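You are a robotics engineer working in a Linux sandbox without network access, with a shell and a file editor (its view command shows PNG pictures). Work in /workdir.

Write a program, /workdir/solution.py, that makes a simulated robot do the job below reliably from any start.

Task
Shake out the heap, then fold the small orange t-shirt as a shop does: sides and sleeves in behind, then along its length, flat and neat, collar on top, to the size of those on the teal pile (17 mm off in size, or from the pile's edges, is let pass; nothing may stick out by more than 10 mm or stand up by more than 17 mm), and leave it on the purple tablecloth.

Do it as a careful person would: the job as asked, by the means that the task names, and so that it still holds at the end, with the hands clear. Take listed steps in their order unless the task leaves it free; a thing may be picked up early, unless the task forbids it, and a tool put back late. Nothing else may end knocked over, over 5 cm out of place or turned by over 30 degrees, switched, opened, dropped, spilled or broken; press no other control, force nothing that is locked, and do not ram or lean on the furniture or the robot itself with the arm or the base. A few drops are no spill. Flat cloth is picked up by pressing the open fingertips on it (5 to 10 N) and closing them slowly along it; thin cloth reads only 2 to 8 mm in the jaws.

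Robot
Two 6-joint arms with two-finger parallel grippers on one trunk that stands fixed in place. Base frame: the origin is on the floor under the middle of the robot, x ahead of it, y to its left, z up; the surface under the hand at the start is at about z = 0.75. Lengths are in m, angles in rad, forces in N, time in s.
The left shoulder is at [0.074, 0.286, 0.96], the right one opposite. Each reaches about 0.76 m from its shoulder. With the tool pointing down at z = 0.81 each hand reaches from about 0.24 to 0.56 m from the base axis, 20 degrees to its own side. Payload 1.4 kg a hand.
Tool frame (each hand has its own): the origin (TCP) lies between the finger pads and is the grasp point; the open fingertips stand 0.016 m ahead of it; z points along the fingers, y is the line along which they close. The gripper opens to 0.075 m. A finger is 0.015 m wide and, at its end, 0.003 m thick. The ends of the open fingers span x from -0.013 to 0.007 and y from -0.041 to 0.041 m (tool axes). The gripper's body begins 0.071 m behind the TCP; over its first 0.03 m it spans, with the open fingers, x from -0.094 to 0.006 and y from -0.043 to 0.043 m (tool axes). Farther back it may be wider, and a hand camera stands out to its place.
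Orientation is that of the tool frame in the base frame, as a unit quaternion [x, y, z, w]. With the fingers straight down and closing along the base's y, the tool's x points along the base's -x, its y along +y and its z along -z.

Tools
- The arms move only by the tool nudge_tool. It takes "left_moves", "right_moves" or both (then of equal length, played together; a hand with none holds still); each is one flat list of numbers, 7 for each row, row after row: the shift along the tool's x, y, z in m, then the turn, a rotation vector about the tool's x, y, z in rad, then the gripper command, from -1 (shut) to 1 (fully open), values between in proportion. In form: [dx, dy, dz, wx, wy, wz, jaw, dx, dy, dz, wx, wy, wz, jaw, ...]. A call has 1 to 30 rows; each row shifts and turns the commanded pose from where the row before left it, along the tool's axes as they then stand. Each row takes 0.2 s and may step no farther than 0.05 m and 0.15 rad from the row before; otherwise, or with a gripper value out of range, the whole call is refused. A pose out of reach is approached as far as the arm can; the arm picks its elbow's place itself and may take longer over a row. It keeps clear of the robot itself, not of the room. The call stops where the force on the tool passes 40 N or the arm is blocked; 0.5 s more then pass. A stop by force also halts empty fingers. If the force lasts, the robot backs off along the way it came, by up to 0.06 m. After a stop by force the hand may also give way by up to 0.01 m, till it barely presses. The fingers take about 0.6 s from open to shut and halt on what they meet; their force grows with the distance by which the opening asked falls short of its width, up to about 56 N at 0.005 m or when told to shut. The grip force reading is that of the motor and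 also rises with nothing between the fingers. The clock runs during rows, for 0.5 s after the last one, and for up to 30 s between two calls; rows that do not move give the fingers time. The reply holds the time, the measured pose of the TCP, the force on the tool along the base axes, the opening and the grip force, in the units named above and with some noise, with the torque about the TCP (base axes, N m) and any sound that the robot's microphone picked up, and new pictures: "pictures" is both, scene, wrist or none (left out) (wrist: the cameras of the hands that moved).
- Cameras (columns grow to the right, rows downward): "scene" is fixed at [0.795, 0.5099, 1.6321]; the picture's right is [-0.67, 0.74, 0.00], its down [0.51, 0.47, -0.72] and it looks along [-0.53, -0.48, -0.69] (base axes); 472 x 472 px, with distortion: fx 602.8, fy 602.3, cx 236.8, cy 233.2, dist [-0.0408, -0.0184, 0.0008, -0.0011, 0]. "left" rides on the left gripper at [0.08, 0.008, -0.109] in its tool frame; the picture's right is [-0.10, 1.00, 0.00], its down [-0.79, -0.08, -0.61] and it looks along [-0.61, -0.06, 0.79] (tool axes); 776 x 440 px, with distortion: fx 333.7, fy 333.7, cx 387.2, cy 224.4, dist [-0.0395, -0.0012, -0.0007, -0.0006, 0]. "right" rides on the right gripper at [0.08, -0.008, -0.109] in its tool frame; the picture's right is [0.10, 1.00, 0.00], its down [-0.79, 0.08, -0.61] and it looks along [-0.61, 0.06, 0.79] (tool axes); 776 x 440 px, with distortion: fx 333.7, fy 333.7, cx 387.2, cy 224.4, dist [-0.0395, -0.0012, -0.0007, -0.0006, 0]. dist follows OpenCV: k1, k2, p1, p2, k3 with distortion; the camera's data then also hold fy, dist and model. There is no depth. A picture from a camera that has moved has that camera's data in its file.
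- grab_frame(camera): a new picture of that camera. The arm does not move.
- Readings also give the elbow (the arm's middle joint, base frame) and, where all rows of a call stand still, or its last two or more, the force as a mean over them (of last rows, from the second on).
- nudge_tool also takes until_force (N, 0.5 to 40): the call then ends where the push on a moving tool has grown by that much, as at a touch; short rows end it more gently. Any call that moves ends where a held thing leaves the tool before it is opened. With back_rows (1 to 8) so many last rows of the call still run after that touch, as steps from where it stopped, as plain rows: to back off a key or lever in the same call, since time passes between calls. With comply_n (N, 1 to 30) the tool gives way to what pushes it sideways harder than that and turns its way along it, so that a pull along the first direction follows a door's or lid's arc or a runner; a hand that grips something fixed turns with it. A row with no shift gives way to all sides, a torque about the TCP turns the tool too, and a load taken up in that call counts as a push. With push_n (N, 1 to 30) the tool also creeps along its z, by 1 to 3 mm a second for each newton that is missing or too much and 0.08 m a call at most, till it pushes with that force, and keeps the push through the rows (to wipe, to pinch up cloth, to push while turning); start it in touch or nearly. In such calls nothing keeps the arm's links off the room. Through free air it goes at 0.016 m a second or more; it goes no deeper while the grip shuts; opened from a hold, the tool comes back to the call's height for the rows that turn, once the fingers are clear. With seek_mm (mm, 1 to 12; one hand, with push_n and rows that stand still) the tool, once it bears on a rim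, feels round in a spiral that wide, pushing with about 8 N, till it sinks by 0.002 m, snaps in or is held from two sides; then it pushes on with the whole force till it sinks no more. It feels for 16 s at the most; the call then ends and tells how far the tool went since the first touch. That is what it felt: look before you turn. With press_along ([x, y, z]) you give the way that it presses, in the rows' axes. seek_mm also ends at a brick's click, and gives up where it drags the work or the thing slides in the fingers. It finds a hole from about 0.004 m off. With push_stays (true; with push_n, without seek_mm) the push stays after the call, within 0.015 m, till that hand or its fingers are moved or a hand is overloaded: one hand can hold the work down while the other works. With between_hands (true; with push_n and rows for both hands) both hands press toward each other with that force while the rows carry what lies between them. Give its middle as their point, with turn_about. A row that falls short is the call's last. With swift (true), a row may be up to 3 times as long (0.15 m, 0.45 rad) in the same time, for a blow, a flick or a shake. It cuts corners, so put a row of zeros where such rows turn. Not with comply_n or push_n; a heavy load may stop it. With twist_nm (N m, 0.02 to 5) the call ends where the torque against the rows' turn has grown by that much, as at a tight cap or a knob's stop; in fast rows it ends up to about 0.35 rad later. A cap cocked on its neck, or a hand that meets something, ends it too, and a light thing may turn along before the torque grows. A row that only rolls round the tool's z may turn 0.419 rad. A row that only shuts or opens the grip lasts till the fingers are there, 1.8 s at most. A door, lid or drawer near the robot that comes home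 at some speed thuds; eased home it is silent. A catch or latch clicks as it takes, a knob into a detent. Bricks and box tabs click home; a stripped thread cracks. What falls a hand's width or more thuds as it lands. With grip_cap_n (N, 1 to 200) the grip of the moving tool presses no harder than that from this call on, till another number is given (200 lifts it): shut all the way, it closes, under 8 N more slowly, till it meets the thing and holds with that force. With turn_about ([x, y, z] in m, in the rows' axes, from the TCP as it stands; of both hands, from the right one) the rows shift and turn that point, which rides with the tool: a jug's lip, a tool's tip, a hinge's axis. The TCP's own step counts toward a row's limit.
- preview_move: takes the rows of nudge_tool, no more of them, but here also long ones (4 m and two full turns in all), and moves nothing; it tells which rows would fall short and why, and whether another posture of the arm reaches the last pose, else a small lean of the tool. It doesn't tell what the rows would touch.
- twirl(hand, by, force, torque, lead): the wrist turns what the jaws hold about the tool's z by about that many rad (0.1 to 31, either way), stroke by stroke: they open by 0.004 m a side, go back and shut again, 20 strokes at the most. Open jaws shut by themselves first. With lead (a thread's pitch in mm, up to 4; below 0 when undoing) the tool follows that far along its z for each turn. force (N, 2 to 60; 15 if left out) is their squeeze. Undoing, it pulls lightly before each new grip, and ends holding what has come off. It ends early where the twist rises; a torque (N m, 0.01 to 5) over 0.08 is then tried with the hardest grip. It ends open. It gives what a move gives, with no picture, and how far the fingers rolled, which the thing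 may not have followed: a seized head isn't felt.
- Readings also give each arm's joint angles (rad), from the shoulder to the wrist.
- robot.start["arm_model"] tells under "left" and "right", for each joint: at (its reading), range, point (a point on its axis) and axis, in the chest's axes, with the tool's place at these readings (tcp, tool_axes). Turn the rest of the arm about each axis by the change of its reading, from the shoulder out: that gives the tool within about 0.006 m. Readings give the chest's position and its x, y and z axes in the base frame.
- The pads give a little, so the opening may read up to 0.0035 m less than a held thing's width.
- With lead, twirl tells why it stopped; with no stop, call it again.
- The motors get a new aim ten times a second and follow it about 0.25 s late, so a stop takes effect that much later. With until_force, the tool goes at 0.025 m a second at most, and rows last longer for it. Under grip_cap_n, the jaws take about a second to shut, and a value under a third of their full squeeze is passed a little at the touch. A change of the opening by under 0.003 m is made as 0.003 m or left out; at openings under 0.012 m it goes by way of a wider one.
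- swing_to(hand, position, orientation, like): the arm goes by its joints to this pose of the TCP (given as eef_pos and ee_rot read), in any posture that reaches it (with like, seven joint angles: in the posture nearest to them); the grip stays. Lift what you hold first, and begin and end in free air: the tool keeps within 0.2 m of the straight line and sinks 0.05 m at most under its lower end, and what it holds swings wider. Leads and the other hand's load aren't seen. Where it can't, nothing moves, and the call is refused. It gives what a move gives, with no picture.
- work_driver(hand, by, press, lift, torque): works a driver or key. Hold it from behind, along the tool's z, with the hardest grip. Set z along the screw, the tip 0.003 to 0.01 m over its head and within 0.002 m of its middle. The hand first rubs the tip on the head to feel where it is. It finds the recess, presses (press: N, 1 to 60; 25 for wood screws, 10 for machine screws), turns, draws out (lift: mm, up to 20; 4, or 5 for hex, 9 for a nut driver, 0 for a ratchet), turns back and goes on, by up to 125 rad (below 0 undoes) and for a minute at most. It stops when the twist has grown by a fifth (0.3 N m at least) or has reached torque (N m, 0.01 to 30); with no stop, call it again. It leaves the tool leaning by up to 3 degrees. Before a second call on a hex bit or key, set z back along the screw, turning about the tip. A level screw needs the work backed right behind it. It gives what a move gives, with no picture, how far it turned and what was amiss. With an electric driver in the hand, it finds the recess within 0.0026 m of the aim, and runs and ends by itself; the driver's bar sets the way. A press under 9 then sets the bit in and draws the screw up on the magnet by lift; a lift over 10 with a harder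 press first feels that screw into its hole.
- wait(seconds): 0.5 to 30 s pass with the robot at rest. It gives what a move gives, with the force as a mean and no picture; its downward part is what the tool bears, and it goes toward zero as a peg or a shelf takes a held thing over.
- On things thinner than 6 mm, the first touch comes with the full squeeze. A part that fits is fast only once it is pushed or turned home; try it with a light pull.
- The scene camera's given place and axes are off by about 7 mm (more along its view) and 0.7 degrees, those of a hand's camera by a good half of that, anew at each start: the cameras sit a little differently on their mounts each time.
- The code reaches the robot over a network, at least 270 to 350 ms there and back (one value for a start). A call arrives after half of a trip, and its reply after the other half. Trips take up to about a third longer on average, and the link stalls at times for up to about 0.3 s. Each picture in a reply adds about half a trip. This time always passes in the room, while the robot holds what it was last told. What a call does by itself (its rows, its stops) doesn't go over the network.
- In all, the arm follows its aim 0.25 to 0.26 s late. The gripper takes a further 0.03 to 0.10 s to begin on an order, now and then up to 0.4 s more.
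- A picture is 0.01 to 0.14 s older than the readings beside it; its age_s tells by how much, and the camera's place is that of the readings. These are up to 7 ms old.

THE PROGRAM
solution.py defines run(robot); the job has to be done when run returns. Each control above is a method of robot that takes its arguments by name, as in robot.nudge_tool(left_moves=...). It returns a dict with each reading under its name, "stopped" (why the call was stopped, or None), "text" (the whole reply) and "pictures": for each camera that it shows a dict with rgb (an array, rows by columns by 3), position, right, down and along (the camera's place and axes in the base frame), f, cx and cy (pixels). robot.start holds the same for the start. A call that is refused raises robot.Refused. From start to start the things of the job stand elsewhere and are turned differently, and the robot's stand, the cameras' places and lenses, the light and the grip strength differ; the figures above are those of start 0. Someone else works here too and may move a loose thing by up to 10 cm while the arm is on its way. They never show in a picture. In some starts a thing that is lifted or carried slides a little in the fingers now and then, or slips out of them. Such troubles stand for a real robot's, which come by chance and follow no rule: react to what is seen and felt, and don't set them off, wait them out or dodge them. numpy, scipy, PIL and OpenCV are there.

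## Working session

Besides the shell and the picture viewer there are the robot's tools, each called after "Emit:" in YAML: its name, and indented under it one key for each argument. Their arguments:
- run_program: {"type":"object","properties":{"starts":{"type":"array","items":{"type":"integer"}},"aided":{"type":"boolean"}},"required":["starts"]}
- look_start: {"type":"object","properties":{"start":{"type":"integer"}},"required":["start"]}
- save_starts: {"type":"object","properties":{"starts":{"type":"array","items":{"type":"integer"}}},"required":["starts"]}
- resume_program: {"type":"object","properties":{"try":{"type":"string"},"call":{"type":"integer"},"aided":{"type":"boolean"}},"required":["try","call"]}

Start 0 reads:
time: 0.0
left_eef_pos: [0.2672, 0.0554, 0.9608]
left_ee_rot: [0.002, 1.0, -0.005, -0.001]
left_wrist_force: [0.8, -0.5, 0.4]
left_ft_torque: [-0.02, -0.01, 0.0]
left_width: 0.0751
left_grip_force: 0.1
left_joint angles: [0.768, 0.297, 0.0, 1.56, 1.279, 1.562, 0.764]
left_elbow: [0.13, 0.232, 1.212]
right_eef_pos: [0.3032, -0.141, 0.9602]
right_ee_rot: [-0.002, 1.0, 0.003, 0.001]
right_wrist_force: [-0.3, 0.4, 0.7]
right_ft_torque: [0.0, -0.05, 0.01]
right_width: 0.0751
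right_grip_force: 0.1
right_joint angles: [0.504, 0.211, 0.0, 1.669, 1.257, 1.566, 0.501]
right_elbow: [0.126, -0.2639, 1.2178]
chest position: [-0.0001, -0.0001, 0.9601]
chest axes: [[1.0, -0.0002, 0.0], [0.0002, 1.0, 0.0], [0.0, 0.0, 1.0]]
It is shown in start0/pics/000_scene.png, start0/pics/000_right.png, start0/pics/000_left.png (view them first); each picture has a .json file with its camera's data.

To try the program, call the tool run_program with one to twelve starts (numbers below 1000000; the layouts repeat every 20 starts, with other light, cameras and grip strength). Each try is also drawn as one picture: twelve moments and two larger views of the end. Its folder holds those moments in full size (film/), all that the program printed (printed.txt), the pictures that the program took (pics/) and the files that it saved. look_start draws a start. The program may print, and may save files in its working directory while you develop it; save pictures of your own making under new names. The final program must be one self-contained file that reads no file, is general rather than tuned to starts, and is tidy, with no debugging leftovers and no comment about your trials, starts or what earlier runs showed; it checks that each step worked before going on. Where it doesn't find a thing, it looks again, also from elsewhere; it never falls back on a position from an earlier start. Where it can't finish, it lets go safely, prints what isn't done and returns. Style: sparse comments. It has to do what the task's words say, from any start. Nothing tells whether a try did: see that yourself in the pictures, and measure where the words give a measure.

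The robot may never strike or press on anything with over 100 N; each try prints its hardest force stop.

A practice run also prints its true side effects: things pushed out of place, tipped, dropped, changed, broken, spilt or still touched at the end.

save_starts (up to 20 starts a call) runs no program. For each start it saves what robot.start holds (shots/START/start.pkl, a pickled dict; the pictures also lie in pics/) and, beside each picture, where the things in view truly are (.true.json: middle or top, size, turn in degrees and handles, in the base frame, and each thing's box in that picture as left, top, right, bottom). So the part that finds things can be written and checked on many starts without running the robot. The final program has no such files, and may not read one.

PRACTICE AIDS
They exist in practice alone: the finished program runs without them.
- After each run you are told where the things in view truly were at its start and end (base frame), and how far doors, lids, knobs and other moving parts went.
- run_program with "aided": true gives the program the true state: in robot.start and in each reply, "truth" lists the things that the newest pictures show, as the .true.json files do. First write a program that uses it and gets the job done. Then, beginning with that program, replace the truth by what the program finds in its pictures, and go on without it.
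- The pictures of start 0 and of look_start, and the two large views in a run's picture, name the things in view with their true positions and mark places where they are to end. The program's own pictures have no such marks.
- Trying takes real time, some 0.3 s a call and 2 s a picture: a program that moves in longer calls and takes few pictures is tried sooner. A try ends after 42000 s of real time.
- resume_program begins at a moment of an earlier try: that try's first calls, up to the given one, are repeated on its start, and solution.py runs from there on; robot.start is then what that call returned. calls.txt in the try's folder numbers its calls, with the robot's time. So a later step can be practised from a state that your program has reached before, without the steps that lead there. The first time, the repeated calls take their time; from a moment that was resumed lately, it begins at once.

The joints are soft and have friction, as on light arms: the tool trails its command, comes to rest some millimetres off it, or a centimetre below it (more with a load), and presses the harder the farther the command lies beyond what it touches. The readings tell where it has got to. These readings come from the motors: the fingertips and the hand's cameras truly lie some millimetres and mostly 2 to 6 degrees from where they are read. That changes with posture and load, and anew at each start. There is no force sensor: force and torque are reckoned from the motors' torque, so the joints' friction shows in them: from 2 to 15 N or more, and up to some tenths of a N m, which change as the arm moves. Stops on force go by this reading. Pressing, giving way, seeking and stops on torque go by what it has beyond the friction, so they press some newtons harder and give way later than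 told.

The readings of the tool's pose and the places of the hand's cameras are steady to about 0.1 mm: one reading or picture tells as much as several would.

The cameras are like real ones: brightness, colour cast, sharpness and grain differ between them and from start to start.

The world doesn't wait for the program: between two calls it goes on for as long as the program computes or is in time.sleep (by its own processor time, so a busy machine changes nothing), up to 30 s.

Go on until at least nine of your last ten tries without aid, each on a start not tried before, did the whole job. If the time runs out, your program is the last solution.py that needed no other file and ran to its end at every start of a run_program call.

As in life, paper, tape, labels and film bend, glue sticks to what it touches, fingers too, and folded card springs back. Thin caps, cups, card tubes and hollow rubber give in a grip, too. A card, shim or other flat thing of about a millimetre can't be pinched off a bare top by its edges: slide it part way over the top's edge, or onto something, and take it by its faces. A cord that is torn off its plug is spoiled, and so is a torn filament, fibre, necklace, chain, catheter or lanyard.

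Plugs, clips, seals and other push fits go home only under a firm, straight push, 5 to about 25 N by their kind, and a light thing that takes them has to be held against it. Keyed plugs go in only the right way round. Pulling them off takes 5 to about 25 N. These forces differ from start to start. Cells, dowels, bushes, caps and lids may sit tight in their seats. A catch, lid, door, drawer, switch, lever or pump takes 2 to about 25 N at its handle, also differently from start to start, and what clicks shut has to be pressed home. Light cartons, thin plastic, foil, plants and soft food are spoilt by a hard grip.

```bash
cd /workdir; ls -laR . | head -50; cat start0/pics/*.json; nproc; free -g; python3 -V
```

```text
.:
total 16
drwxr-xr-x  4 agent agent 4096 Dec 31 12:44 .
drwxr-xr-x 22 root  root  4096 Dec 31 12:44 ..
drwxr-xr-x  2 agent agent 4096 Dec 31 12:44 pics
drwxr-xr-x  3 agent agent 4096 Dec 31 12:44 start0

./pics:
total 8
drwxr-xr-x 2 agent agent 4096 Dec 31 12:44 .
drwxr-xr-x 4 agent agent 4096 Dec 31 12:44 ..

./start0:
total 12
drwxr-xr-x 3 agent agent 4096 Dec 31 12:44 .
drwxr-xr-x 4 agent agent 4096 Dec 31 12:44 ..
drwxr-xr-x 2 agent agent 4096 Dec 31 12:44 pics

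./start0/pics:
total 1068
drwxr-xr-x 2 agent agent   4096 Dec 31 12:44 .
drwxr-xr-x 3 agent agent   4096 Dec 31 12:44 ..
-rw-r--r-- 1 agent agent    279 Jan  1  1970 000_left.json
-rw-r--r-- 1 agent agent 379949 Jan  1  1970 000_left.png
-rw-r--r-- 1 agent agent    280 Jan  1  1970 000_right.json
-rw-r--r-- 1 agent agent 390401 Jan  1  1970 000_right.png
-rw-r--r-- 1 agent agent    276 Jan  1  1970 000_scene.json
-rw-r--r-- 1 agent agent 295323 Jan  1  1970 000_scene.png
{"position": [0.189, 0.0647, 1.0697], "right": [0.101, 0.9948, -0.0094], "down": [0.7874, -0.0742, 0.6121], "along": [0.6082, -0.0691, -0.7908], "f": 333.7, "cx": 387.2, "cy": 224.4, "fy": 333.7, "dist": [-0.0395, -0.0012, -0.0007, -0.0006, 0], "model": "radial", "age_s": 0.056}{"position": [0.2221, -0.1507, 1.0686], "right": [-0.1012, 0.9948, 0.0072], "down": [0.7852, 0.0754, 0.6147], "along": [0.6109, 0.0678, -0.7887], "f": 333.7, "cx": 387.2, "cy": 224.4, "fy": 333.7, "dist": [-0.0395, -0.0012, -0.0007, -0.0006, 0], "model": "radial", "age_s": 0.042}{"position": [0.795, 0.5099, 1.6321], "right": [-0.6725, 0.7401, 0.0], "down": [0.513, 0.4662, -0.7207], "along": [-0.5334, -0.4847, -0.6932], "f": 602.8, "cx": 236.8, "cy": 233.2, "fy": 602.3, "dist": [-0.0408, -0.0184, 0.0008, -0.0011, 0], "model": "radial", "age_s": 0.057}2
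               total        used        free      shared  buff/cache   available
Mem:               3           0           3           0           0           3
Swap:              0           0           0
Python 3.13.15
```

View /workdir/start0/pics/000_scene.png

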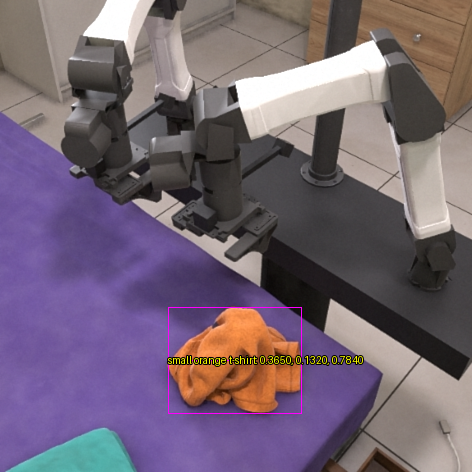

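View /workdir/start0/pics/000_left.png

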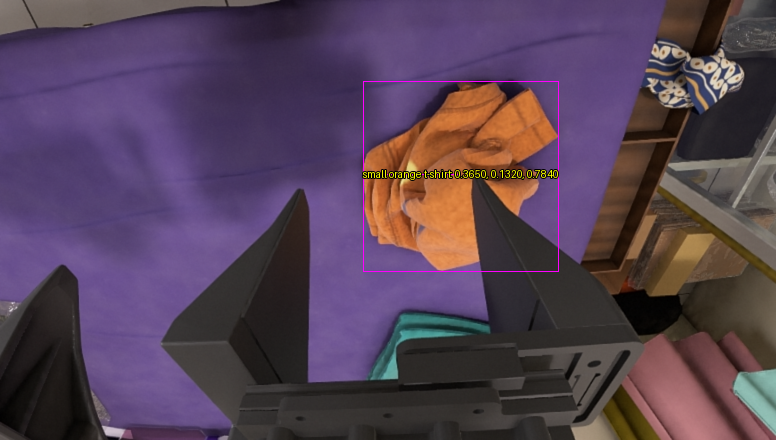

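View /workdir/start0/pics/000_right.png

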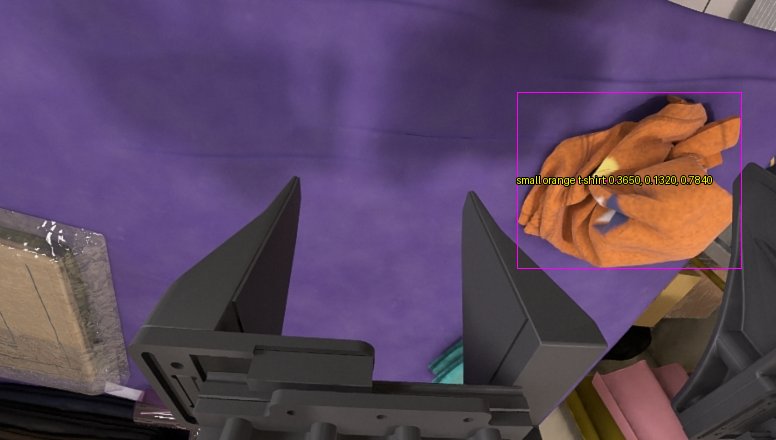

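Emit:
save_starts:
  starts: [0,1,2,3,4,5,6,7,8,9,10,11,12,13,14,15,16,17,18,19]

```text
shots/0: start.pkl, pics/000_scene.true.json, pics/000_right.true.json, pics/000_left.true.json
shots/1: start.pkl, pics/000_scene.true.json, pics/000_right.true.json, pics/000_left.true.json
shots/2: start.pkl, pics/000_scene.true.json, pics/000_right.true.json, pics/000_left.true.json
shots/3: start.pkl, pics/000_scene.true.json, pics/000_right.true.json, pics/000_left.true.json
shots/4: start.pkl, pics/000_scene.true.json, pics/000_right.true.json, pics/000_left.true.json
shots/5: start.pkl, pics/000_scene.true.json, pics/000_right.true.json, pics/000_left.true.json
shots/6: start.pkl, pics/000_scene.true.json, pics/000_right.true.json, pics/000_left.true.json
shots/7: start.pkl, pics/000_scene.true.json, pics/000_right.true.json, pics/000_left.true.json
shots/8: start.pkl, pics/000_scene.true.json, pics/000_right.true.json, pics/000_left.true.json
shots/9: start.pkl, pics/000_scene.true.json, pics/000_right.true.json, pics/000_left.true.json
shots/10: start.pkl, pics/000_scene.true.json, pics/000_right.true.json, pics/000_left.true.json
shots/11: start.pkl, pics/000_scene.true.json, pics/000_right.true.json, pics/000_left.true.json
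shots/12: start.pkl, pics/000_scene.true.json, pics/000_right.true.json, pics/000_left.true.json
shots/13: start.pkl, pics/000_scene.true.json, pics/000_right.true.json, pics/000_left.true.json
shots/14: start.pkl, pics/000_scene.true.json, pics/000_right.true.json, pics/000_left.true.json
shots/15: start.pkl, pics/000_scene.true.json, pics/000_right.true.json, pics/000_left.true.json
shots/16: start.pkl, pics/000_scene.true.json, pics/000_right.true.json, pics/000_left.true.json
shots/17: start.pkl, pics/000_scene.true.json, pics/000_right.true.json, pics/000_left.true.json
shots/18: start.pkl, pics/000_scene.true.json, pics/000_right.true.json, pics/000_left.true.json
shots/19: start.pkl, pics/000_scene.true.json, pics/000_right.true.json, pics/000_left.true.json
```

Emit:
look_start:
  start: 1

```text
time: 0.0
left_eef_pos: [0.3228, 0.0915, 0.96]
left_ee_rot: [0.002, 1.0, 0.002, 0.004]
left_wrist_force: [-0.7, 0.8, 0.6]
left_ft_torque: [-0.02, -0.01, 0.02]
left_width: 0.0749
left_grip_force: 0.0
left_joint angles: [0.6, 0.38, 0.0, 1.449, 1.309, 1.578, 0.597]
left_elbow: [0.1569, 0.2331, 1.205]
right_eef_pos: [0.3529, -0.1772, 0.9602]
right_ee_rot: [-0.003, 1.0, 0.004, 0.002]
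right_wrist_force: [0.1, -0.2, 0.4]
right_ft_torque: [0.02, -0.03, 0.02]
right_width: 0.0749
right_grip_force: 0.1
right_joint angles: [0.347, 0.33, 0.0, 1.517, 1.29, 1.566, 0.344]
right_elbow: [0.159, -0.264, 1.2099]
chest position: [0.0002, -0.0, 0.9601]
chest axes: [[1.0, -0.0002, 0.0], [0.0002, 1.0, 0.0], [0.0, 0.0, 1.0]]
pictures: runs/002_start1/pics/000_scene.png, runs/002_start1/pics/000_right.png, runs/002_start1/pics/000_left.png
```

```bash
cd /workdir; cat shots/0/pics/*.true.json; echo; python3 -c "
import pickle
d=pickle.load(open('shots/0/start.pkl','rb'))
for k,v in d.items():
    if k=='pictures':
        for c,p in v.items(): print(c,{a:(b if a!='rgb' else b.shape) for a,b in p.items()})
    else: print(k,repr(v))
"
python3 -c "
from PIL import Image
im=Image.new('RGB',(472*5,472*4))
for i in range(20):
    im.paste(Image.open(f'shots/{i}/pics/000_scene.png').resize((472,472)),((i%5)*472,(i//5)*472))
im.resize((1888,1510)).save('pics/scenes.png')
"
for i in $(seq 0 19); do echo $i; cat shots/$i/pics/000_scene.json; echo; done; pip list 2>/dev/null
```

```text
{"time_s": 0.0, "things": [{"name": "purple tablecloth", "top": [0.48, -0.14, 0.75], "size": [0.91, 0.55], "yaw": -90.0}, {"name": "small orange t-shirt", "centre": [0.365, 0.132, 0.784], "corners": [[0.468, 0.112, 0.762], [0.327, 0.242, 0.758], [0.272, 0.195, 0.779], [0.343, 0.043, 0.757]], "top_z": 0.868, "own_corners": [[0.435, 0.139, 0.752], [0.377, 0.129, 0.751], [0.331, 0.229, 0.751], [0.417, 0.056, 0.751]], "lies_open": 0.2, "neck": [0.277, 0.154, 0.752], "box": [363, 81, 558, 271]}]}{"time_s": 0.0, "things": [{"name": "purple tablecloth", "top": [0.48, -0.14, 0.75], "size": [0.91, 0.55], "yaw": -90.0}, {"name": "small orange t-shirt", "centre": [0.365, 0.132, 0.784], "corners": [[0.468, 0.112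, 0.762], [0.327, 0.242, 0.758], [0.272, 0.195, 0.779], [0.343, 0.043, 0.757]], "top_z": 0.868, "own_corners": [[0.435, 0.139, 0.752], [0.377, 0.129, 0.751], [0.331, 0.229, 0.751], [0.417, 0.056, 0.751]], "lies_open": 0.2, "neck": [0.277, 0.154, 0.752], "box": [517, 92, 741, 268]}]}{"time_s": 0.0, "things": [{"name": "purple tablecloth", "top": [0.48, -0.14, 0.75], "size": [0.91, 0.55], "yaw": -90.0}, {"name": "small orange t-shirt", "centre": [0.365, 0.132, 0.784], "corners": [[0.468, 0.112, 0.762], [0.327, 0.242, 0.758], [0.272, 0.195, 0.779], [0.343, 0.043, 0.757]], "top_z": 0.868, "own_corners": [[0.435, 0.139, 0.752], [0.377, 0.129, 0.751], [0.331, 0.229, 0.751], [0.417, 0.056, 0.751]], "lies_open": 0.2, "neck": [0.277, 0.154, 0.752], "box": [168, 307, 301, 413]}]}
stopped None
text 'time: 0.0\nleft_eef_pos: [0.2672, 0.0554, 0.9608]\nleft_ee_rot: [0.002, 1.0, -0.005, -0.001]\nleft_wrist_force: [0.8, -0.5, 0.4]\nleft_ft_torque: [-0.02, -0.01, 0.0]\nleft_width: 0.0751\nleft_grip_force: 0.1\nleft_joint angles: [0.768, 0.297, 0.0, 1.56, 1.279, 1.562, 0.764]\nleft_elbow: [0.13, 0.232, 1.212]\nright_eef_pos: [0.3032, -0.141, 0.9602]\nright_ee_rot: [-0.002, 1.0, 0.003, 0.001]\nright_wrist_force: [-0.3, 0.4, 0.7]\nright_ft_torque: [0.0, -0.05, 0.01]\nright_width: 0.0751\nright_grip_force: 0.1\nright_joint angles: [0.504, 0.211, 0.0, 1.669, 1.257, 1.566, 0.501]\nright_elbow: [0.126, -0.2639, 1.2178]\nchest position: [-0.0001, -0.0001, 0.9601]\nchest axes: [[1.0, -0.0002, 0.0], [0.0002, 1.0, 0.0], [0.0, 0.0, 1.0]]'
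time 0.0
left_eef_pos [0.2672, 0.0554, 0.9608]
left_ee_rot [0.002, 1.0, -0.005, -0.001]
left_wrist_force [0.8, -0.5, 0.4]
left_ft_torque [-0.02, -0.01, 0.0]
left_width 0.0751
left_grip_force 0.1
left_joint angles [0.768, 0.297, 0.0, 1.56, 1.279, 1.562, 0.764]
left_elbow [0.13, 0.232, 1.212]
right_eef_pos [0.3032, -0.141, 0.9602]
right_ee_rot [-0.002, 1.0, 0.003, 0.001]
right_wrist_force [-0.3, 0.4, 0.7]
right_ft_torque [0.0, -0.05, 0.01]
right_width 0.0751
right_grip_force 0.1
right_joint angles [0.504, 0.211, 0.0, 1.669, 1.257, 1.566, 0.501]
right_elbow [0.126, -0.2639, 1.2178]
chest position [-0.0001, -0.0001, 0.9601]
chest axes [[1.0, -0.0002, 0.0], [0.0002, 1.0, 0.0], [0.0, 0.0, 1.0]]
scene {'position': array([0.795 , 0.5099, 1.6321]), 'right': array([-0.6725,  0.7401,  0.    ]), 'down': array([ 0.513 ,  0.4662, -0.7207]), 'along': array([-0.5334, -0.4847, -0.6932]), 'f': 602.8, 'cx': 236.8, 'cy': 233.2, 'fy': 602.3, 'dist': array([-0.0408, -0.0184,  0.0008, -0.0011,  0.    ]), 'model': 'radial', 'age_s': 0.057, 'rgb': (472, 472, 3)}
right {'position': array([ 0.2221, -0.1507,  1.0686]), 'right': array([-0.1012,  0.9948,  0.0072]), 'down': array([0.7852, 0.0754, 0.6147]), 'along': array([ 0.6109,  0.0678, -0.7887]), 'f': 333.7, 'cx': 387.2, 'cy': 224.4, 'fy': 333.7, 'dist': array([-0.0395, -0.0012, -0.0007, -0.0006,  0.    ]), 'model': 'radial', 'age_s': 0.042, 'rgb': (440, 776, 3)}
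left {'position': array([0.189 , 0.0647, 1.0697]), 'right': array([ 0.101 ,  0.9948, -0.0094]), 'down': array([ 0.7874, -0.0742,  0.6121]), 'along': array([ 0.6082, -0.0691, -0.7908]), 'f': 333.7, 'cx': 387.2, 'cy': 224.4, 'fy': 333.7, 'dist': array([-0.0395, -0.0012, -0.0007, -0.0006,  0.    ]), 'model': 'radial', 'age_s': 0.056, 'rgb': (440, 776, 3)}
arm_model {'left': {'at': [0.76847, 0.29688, 0.0, 1.56015, 1.27845, 1.56242, 0.7648], 'range': [[-2.58309, 3.01942], [-1.53589, 2.05949], [0.0, 0.0], [0.03491, 3.05433], [-1.53589, 1.53589], [0.03491, 3.10669], [-2.05949, 2.05949]], 'point': [[0.06, 0.3, -0.0409], [0.0744, 0.2861, 0.0], [0.0744, 0.2861, 0.0], [0.1299, 0.2324, 0.2525], [0.3111, 0.0573, 0.2408], [0.3398, 0.0295, 0.1671], [0.3114, 0.0566, 0.1316]], 'axis': [[0.0, 0.0, -1.0], [0.695, 0.719, 0.0], [0.0, 0.0, 0.0], [0.695, 0.719, 0.0], [0.695, 0.719, 0.0], [0.719, -0.695, 0.0061], [0.0014, 0.0103, 0.9999]], 'slides': [False, False, False, False, False, False, False], 'tcp': [0.2672, 0.0555, 0.0006], 'tool_axes': [[-1.0, 0.0036, 0.0014], [0.0036, 0.9999, -0.0103], [-0.0014, -0.0103, -0.9999]]}, 'right': {'at': [0.5037, 0.21118, 0.0, 1.66923, 1.25629, 1.56608, 0.50056], 'range': [[-2.58309, 3.01942], [-1.53589, 2.05949], [0.0, 0.0], [0.03491, 3.05433], [-1.53589, 1.53589], [0.03491, 3.10669], [-2.05949, 2.05949]], 'point': [[0.06, -0.3, -0.0409], [0.0775, -0.2903, 0.0], [0.0775, -0.2903, 0.0], [0.126, -0.2636, 0.2581], [0.3463, -0.1421, 0.2407], [0.3813, -0.1229, 0.1669], [0.3467, -0.1418, 0.1314]], 'axis': [[0.0, 0.0, 1.0], [-0.4827, 0.8758, 0.0], [0.0, 0.0, 0.0], [-0.4827, 0.8758, 0.0], [-0.4827, 0.8758, 0.0], [-0.8758, -0.4827, -0.005], [0.0022, 0.0065, -1.0]], 'slides': [False, False, False, False, False, False, False], 'tcp': [0.303, -0.141, 0.0003], 'tool_axes':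 [[-1.0, -0.0032, -0.0022], [-0.0032, 1.0, 0.0065], [0.0022, 0.0065, -1.0]]}}
0
{"position": [0.795, 0.5099, 1.6321], "right": [-0.6725, 0.7401, 0.0], "down": [0.513, 0.4662, -0.7207], "along": [-0.5334, -0.4847, -0.6932], "f": 602.8, "cx": 236.8, "cy": 233.2, "fy": 602.3, "dist": [-0.0408, -0.0184, 0.0008, -0.0011, 0], "model": "radial", "age_s": 0.057}
1
{"position": [1.2856, -0.2646, 1.4821], "right": [0.2566, 0.9665, 0.0], "down": [0.5011, -0.133, -0.8551], "along": [-0.8265, 0.2194, -0.5184], "f": 602.8, "cx": 236.8, "cy": 233.2, "fy": 602.3, "dist": [-0.0408, -0.0184, 0.0008, -0.0011, 0], "model": "radial", "age_s": 0.072}
2
{"position": [0.1231, -0.8494, 1.5991], "right": [0.9798, -0.1999, 0.0], "down": [-0.1292, -0.6332, -0.7631], "along": [0.1526, 0.7477, -0.6462], "f": 602.8, "cx": 236.8, "cy": 233.2, "fy": 602.3, "dist": [-0.0408, -0.0184, 0.0008, -0.0011, 0], "model": "radial", "age_s": 0.094}
3
{"position": [1.2361, -0.1947, 1.5613], "right": [0.2031, 0.9792, 0.0], "down": [0.575, -0.1193, -0.8094], "along": [-0.7925, 0.1644, -0.5873], "f": 602.8, "cx": 236.8, "cy": 233.2, "fy": 602.3, "dist": [-0.0408, -0.0184, 0.0008, -0.0011, 0], "model": "radial", "age_s": 0.038}
4
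{"position": [0.9363, -0.4827, 1.7491], "right": [0.5477, 0.8367, 0.0], "down": [0.6203, -0.4061, -0.671], "along": [-0.5614, 0.3675, -0.7414], "f": 602.8, "cx": 236.8, "cy": 233.2, "fy": 602.3, "dist": [-0.0408, -0.0184, 0.0008, -0.0011, 0], "model": "radial", "age_s": 0.114}
5
{"position": [0.9021, -0.5741, 1.7279], "right": [0.6294, 0.7771, 0.0], "down": [0.5593, -0.453, -0.6943], "along": [-0.5395, 0.437, -0.7197], "f": 602.8, "cx": 236.8, "cy": 233.2, "fy": 602.3, "dist": [-0.0408, -0.0184, 0.0008, -0.0011, 0], "model": "radial", "age_s": 0.023}
6
{"position": [1.058, 0.562, 1.9302], "right": [-0.5521, 0.8338, 0.0], "down": [0.5946, 0.3937, -0.701], "along": [-0.5845, -0.387, -0.7132], "f": 602.8, "cx": 236.8, "cy": 233.2, "fy": 602.3, "dist": [-0.0408, -0.0184, 0.0008, -0.0011, 0], "model": "radial", "age_s": 0.048}
7
{"position": [1.4029, 0.4275, 1.7193], "right": [-0.3241, 0.946, 0.0], "down": [0.5255, 0.18, -0.8315], "along": [-0.7866, -0.2695, -0.5555], "f": 602.8, "cx": 236.8, "cy": 233.2, "fy": 602.3, "dist": [-0.0408, -0.0184, 0.0008, -0.0011, 0], "model": "radial", "age_s": 0.04}
8
{"position": [1.1616, 0.3418, 1.4636], "right": [-0.3369, 0.9416, 0.0], "down": [0.4761, 0.1703, -0.8627], "along": [-0.8123, -0.2906, -0.5057], "f": 602.8, "cx": 236.8, "cy": 233.2, "fy": 602.3, "dist": [-0.0408, -0.0184, 0.0008, -0.0011, 0], "model": "radial", "age_s": 0.04}
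9
{"position": [0.9345, 0.2643, 1.7238], "right": [-0.3261, 0.9453, 0.0], "down": [0.7012, 0.2419, -0.6707], "along": [-0.6341, -0.2187, -0.7417], "f": 602.8, "cx": 236.8, "cy": 233.2, "fy": 602.3, "dist": [-0.0408, -0.0184, 0.0008, -0.0011, 0], "model": "radial", "age_s": 0.022}
10
{"position": [0.9104, -0.5759, 1.722], "right": [0.6169, 0.7871, 0.0], "down": [0.5629, -0.4412, -0.699], "along": [-0.5501, 0.4312, -0.7152], "f": 602.8, "cx": 236.8, "cy": 233.2, "fy": 602.3, "dist": [-0.0408, -0.0184, 0.0008, -0.0011, 0], "model": "radial", "age_s": 0.093}
11
{"position": [1.081, 0.2851, 1.5976], "right": [-0.2938, 0.9559, 0.0], "down": [0.5972, 0.1835, -0.7808], "along": [-0.7464, -0.2294, -0.6248], "f": 602.8, "cx": 236.8, "cy": 233.2, "fy": 602.3, "dist": [-0.0408, -0.0184, 0.0008, -0.0011, 0], "model": "radial", "age_s": 0.045}
12
{"position": [1.3248, -0.1751, 1.431], "right": [0.1718, 0.9851, 0.0], "down": [0.4671, -0.0815, -0.8804], "along": [-0.8673, 0.1513, -0.4742], "f": 602.8, "cx": 236.8, "cy": 233.2, "fy": 602.3, "dist": [-0.0408, -0.0184, 0.0008, -0.0011, 0], "model": "radial", "age_s": 0.071}
13
{"position": [1.0722, -0.5702, 1.6026], "right": [0.542, 0.8404, 0.0], "down": [0.5142, -0.3317, -0.7909], "along": [-0.6647, 0.4287, -0.6119], "f": 602.8, "cx": 236.8, "cy": 233.2, "fy": 602.3, "dist": [-0.0408, -0.0184, 0.0008, -0.0011, 0], "model": "radial", "age_s": 0.087}
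14
{"position": [0.8961, 0.4053, 1.6608], "right": [-0.5009, 0.8655, 0.0], "down": [0.599, 0.3467, -0.7218], "along": [-0.6247, -0.3615, -0.6921], "f": 602.8, "cx": 236.8, "cy": 233.2, "fy": 602.3, "dist": [-0.0408, -0.0184, 0.0008, -0.0011, 0], "model": "radial", "age_s": 0.053}
15
{"position": [0.7704, 0.3585, 1.7563], "right": [-0.5366, 0.8439, 0.0], "down": [0.6649, 0.4227, -0.6158], "along": [-0.5197, -0.3304, -0.7879], "f": 602.8, "cx": 236.8, "cy": 233.2, "fy": 602.3, "dist": [-0.0408, -0.0184, 0.0008, -0.0011, 0], "model": "radial", "age_s": 0.042}
16
{"position": [1.1028, 0.5495, 1.9098], "right": [-0.5199, 0.8542, 0.0], "down": [0.5923, 0.3605, -0.7205], "along": [-0.6155, -0.3746, -0.6934], "f": 602.8, "cx": 236.8, "cy": 233.2, "fy": 602.3, "dist": [-0.0408, -0.0184, 0.0008, -0.0011, 0], "model": "radial", "age_s": 0.077}
17
{"position": [1.3289, -0.1108, 1.4243], "right": [0.1132, 0.9936, 0.0], "down": [0.4742, -0.054, -0.8788], "along": [-0.8731, 0.0994, -0.4773], "f": 602.8, "cx": 236.8, "cy": 233.2, "fy": 602.3, "dist": [-0.0408, -0.0184, 0.0008, -0.0011, 0], "model": "radial", "age_s": 0.045}
18
{"position": [1.1896, -0.2997, 1.5993], "right": [0.3021, 0.9533, 0.0], "down": [0.5922, -0.1877, -0.7836], "along": [-0.747, 0.2368, -0.6213], "f": 602.8, "cx": 236.8, "cy": 233.2, "fy": 602.3, "dist": [-0.0408, -0.0184, 0.0008, -0.0011, 0], "model": "radial", "age_s": 0.1}
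19
{"position": [1.1875, 0.3413, 1.4271], "right": [-0.313, 0.9498, 0.0], "down": [0.4513, 0.1487, -0.8799], "along": [-0.8357, -0.2754, -0.4752], "f": 602.8, "cx": 236.8, "cy": 233.2, "fy": 602.3, "dist": [-0.0408, -0.0184, 0.0008, -0.0011, 0], "model": "radial", "age_s": 0.038}
```

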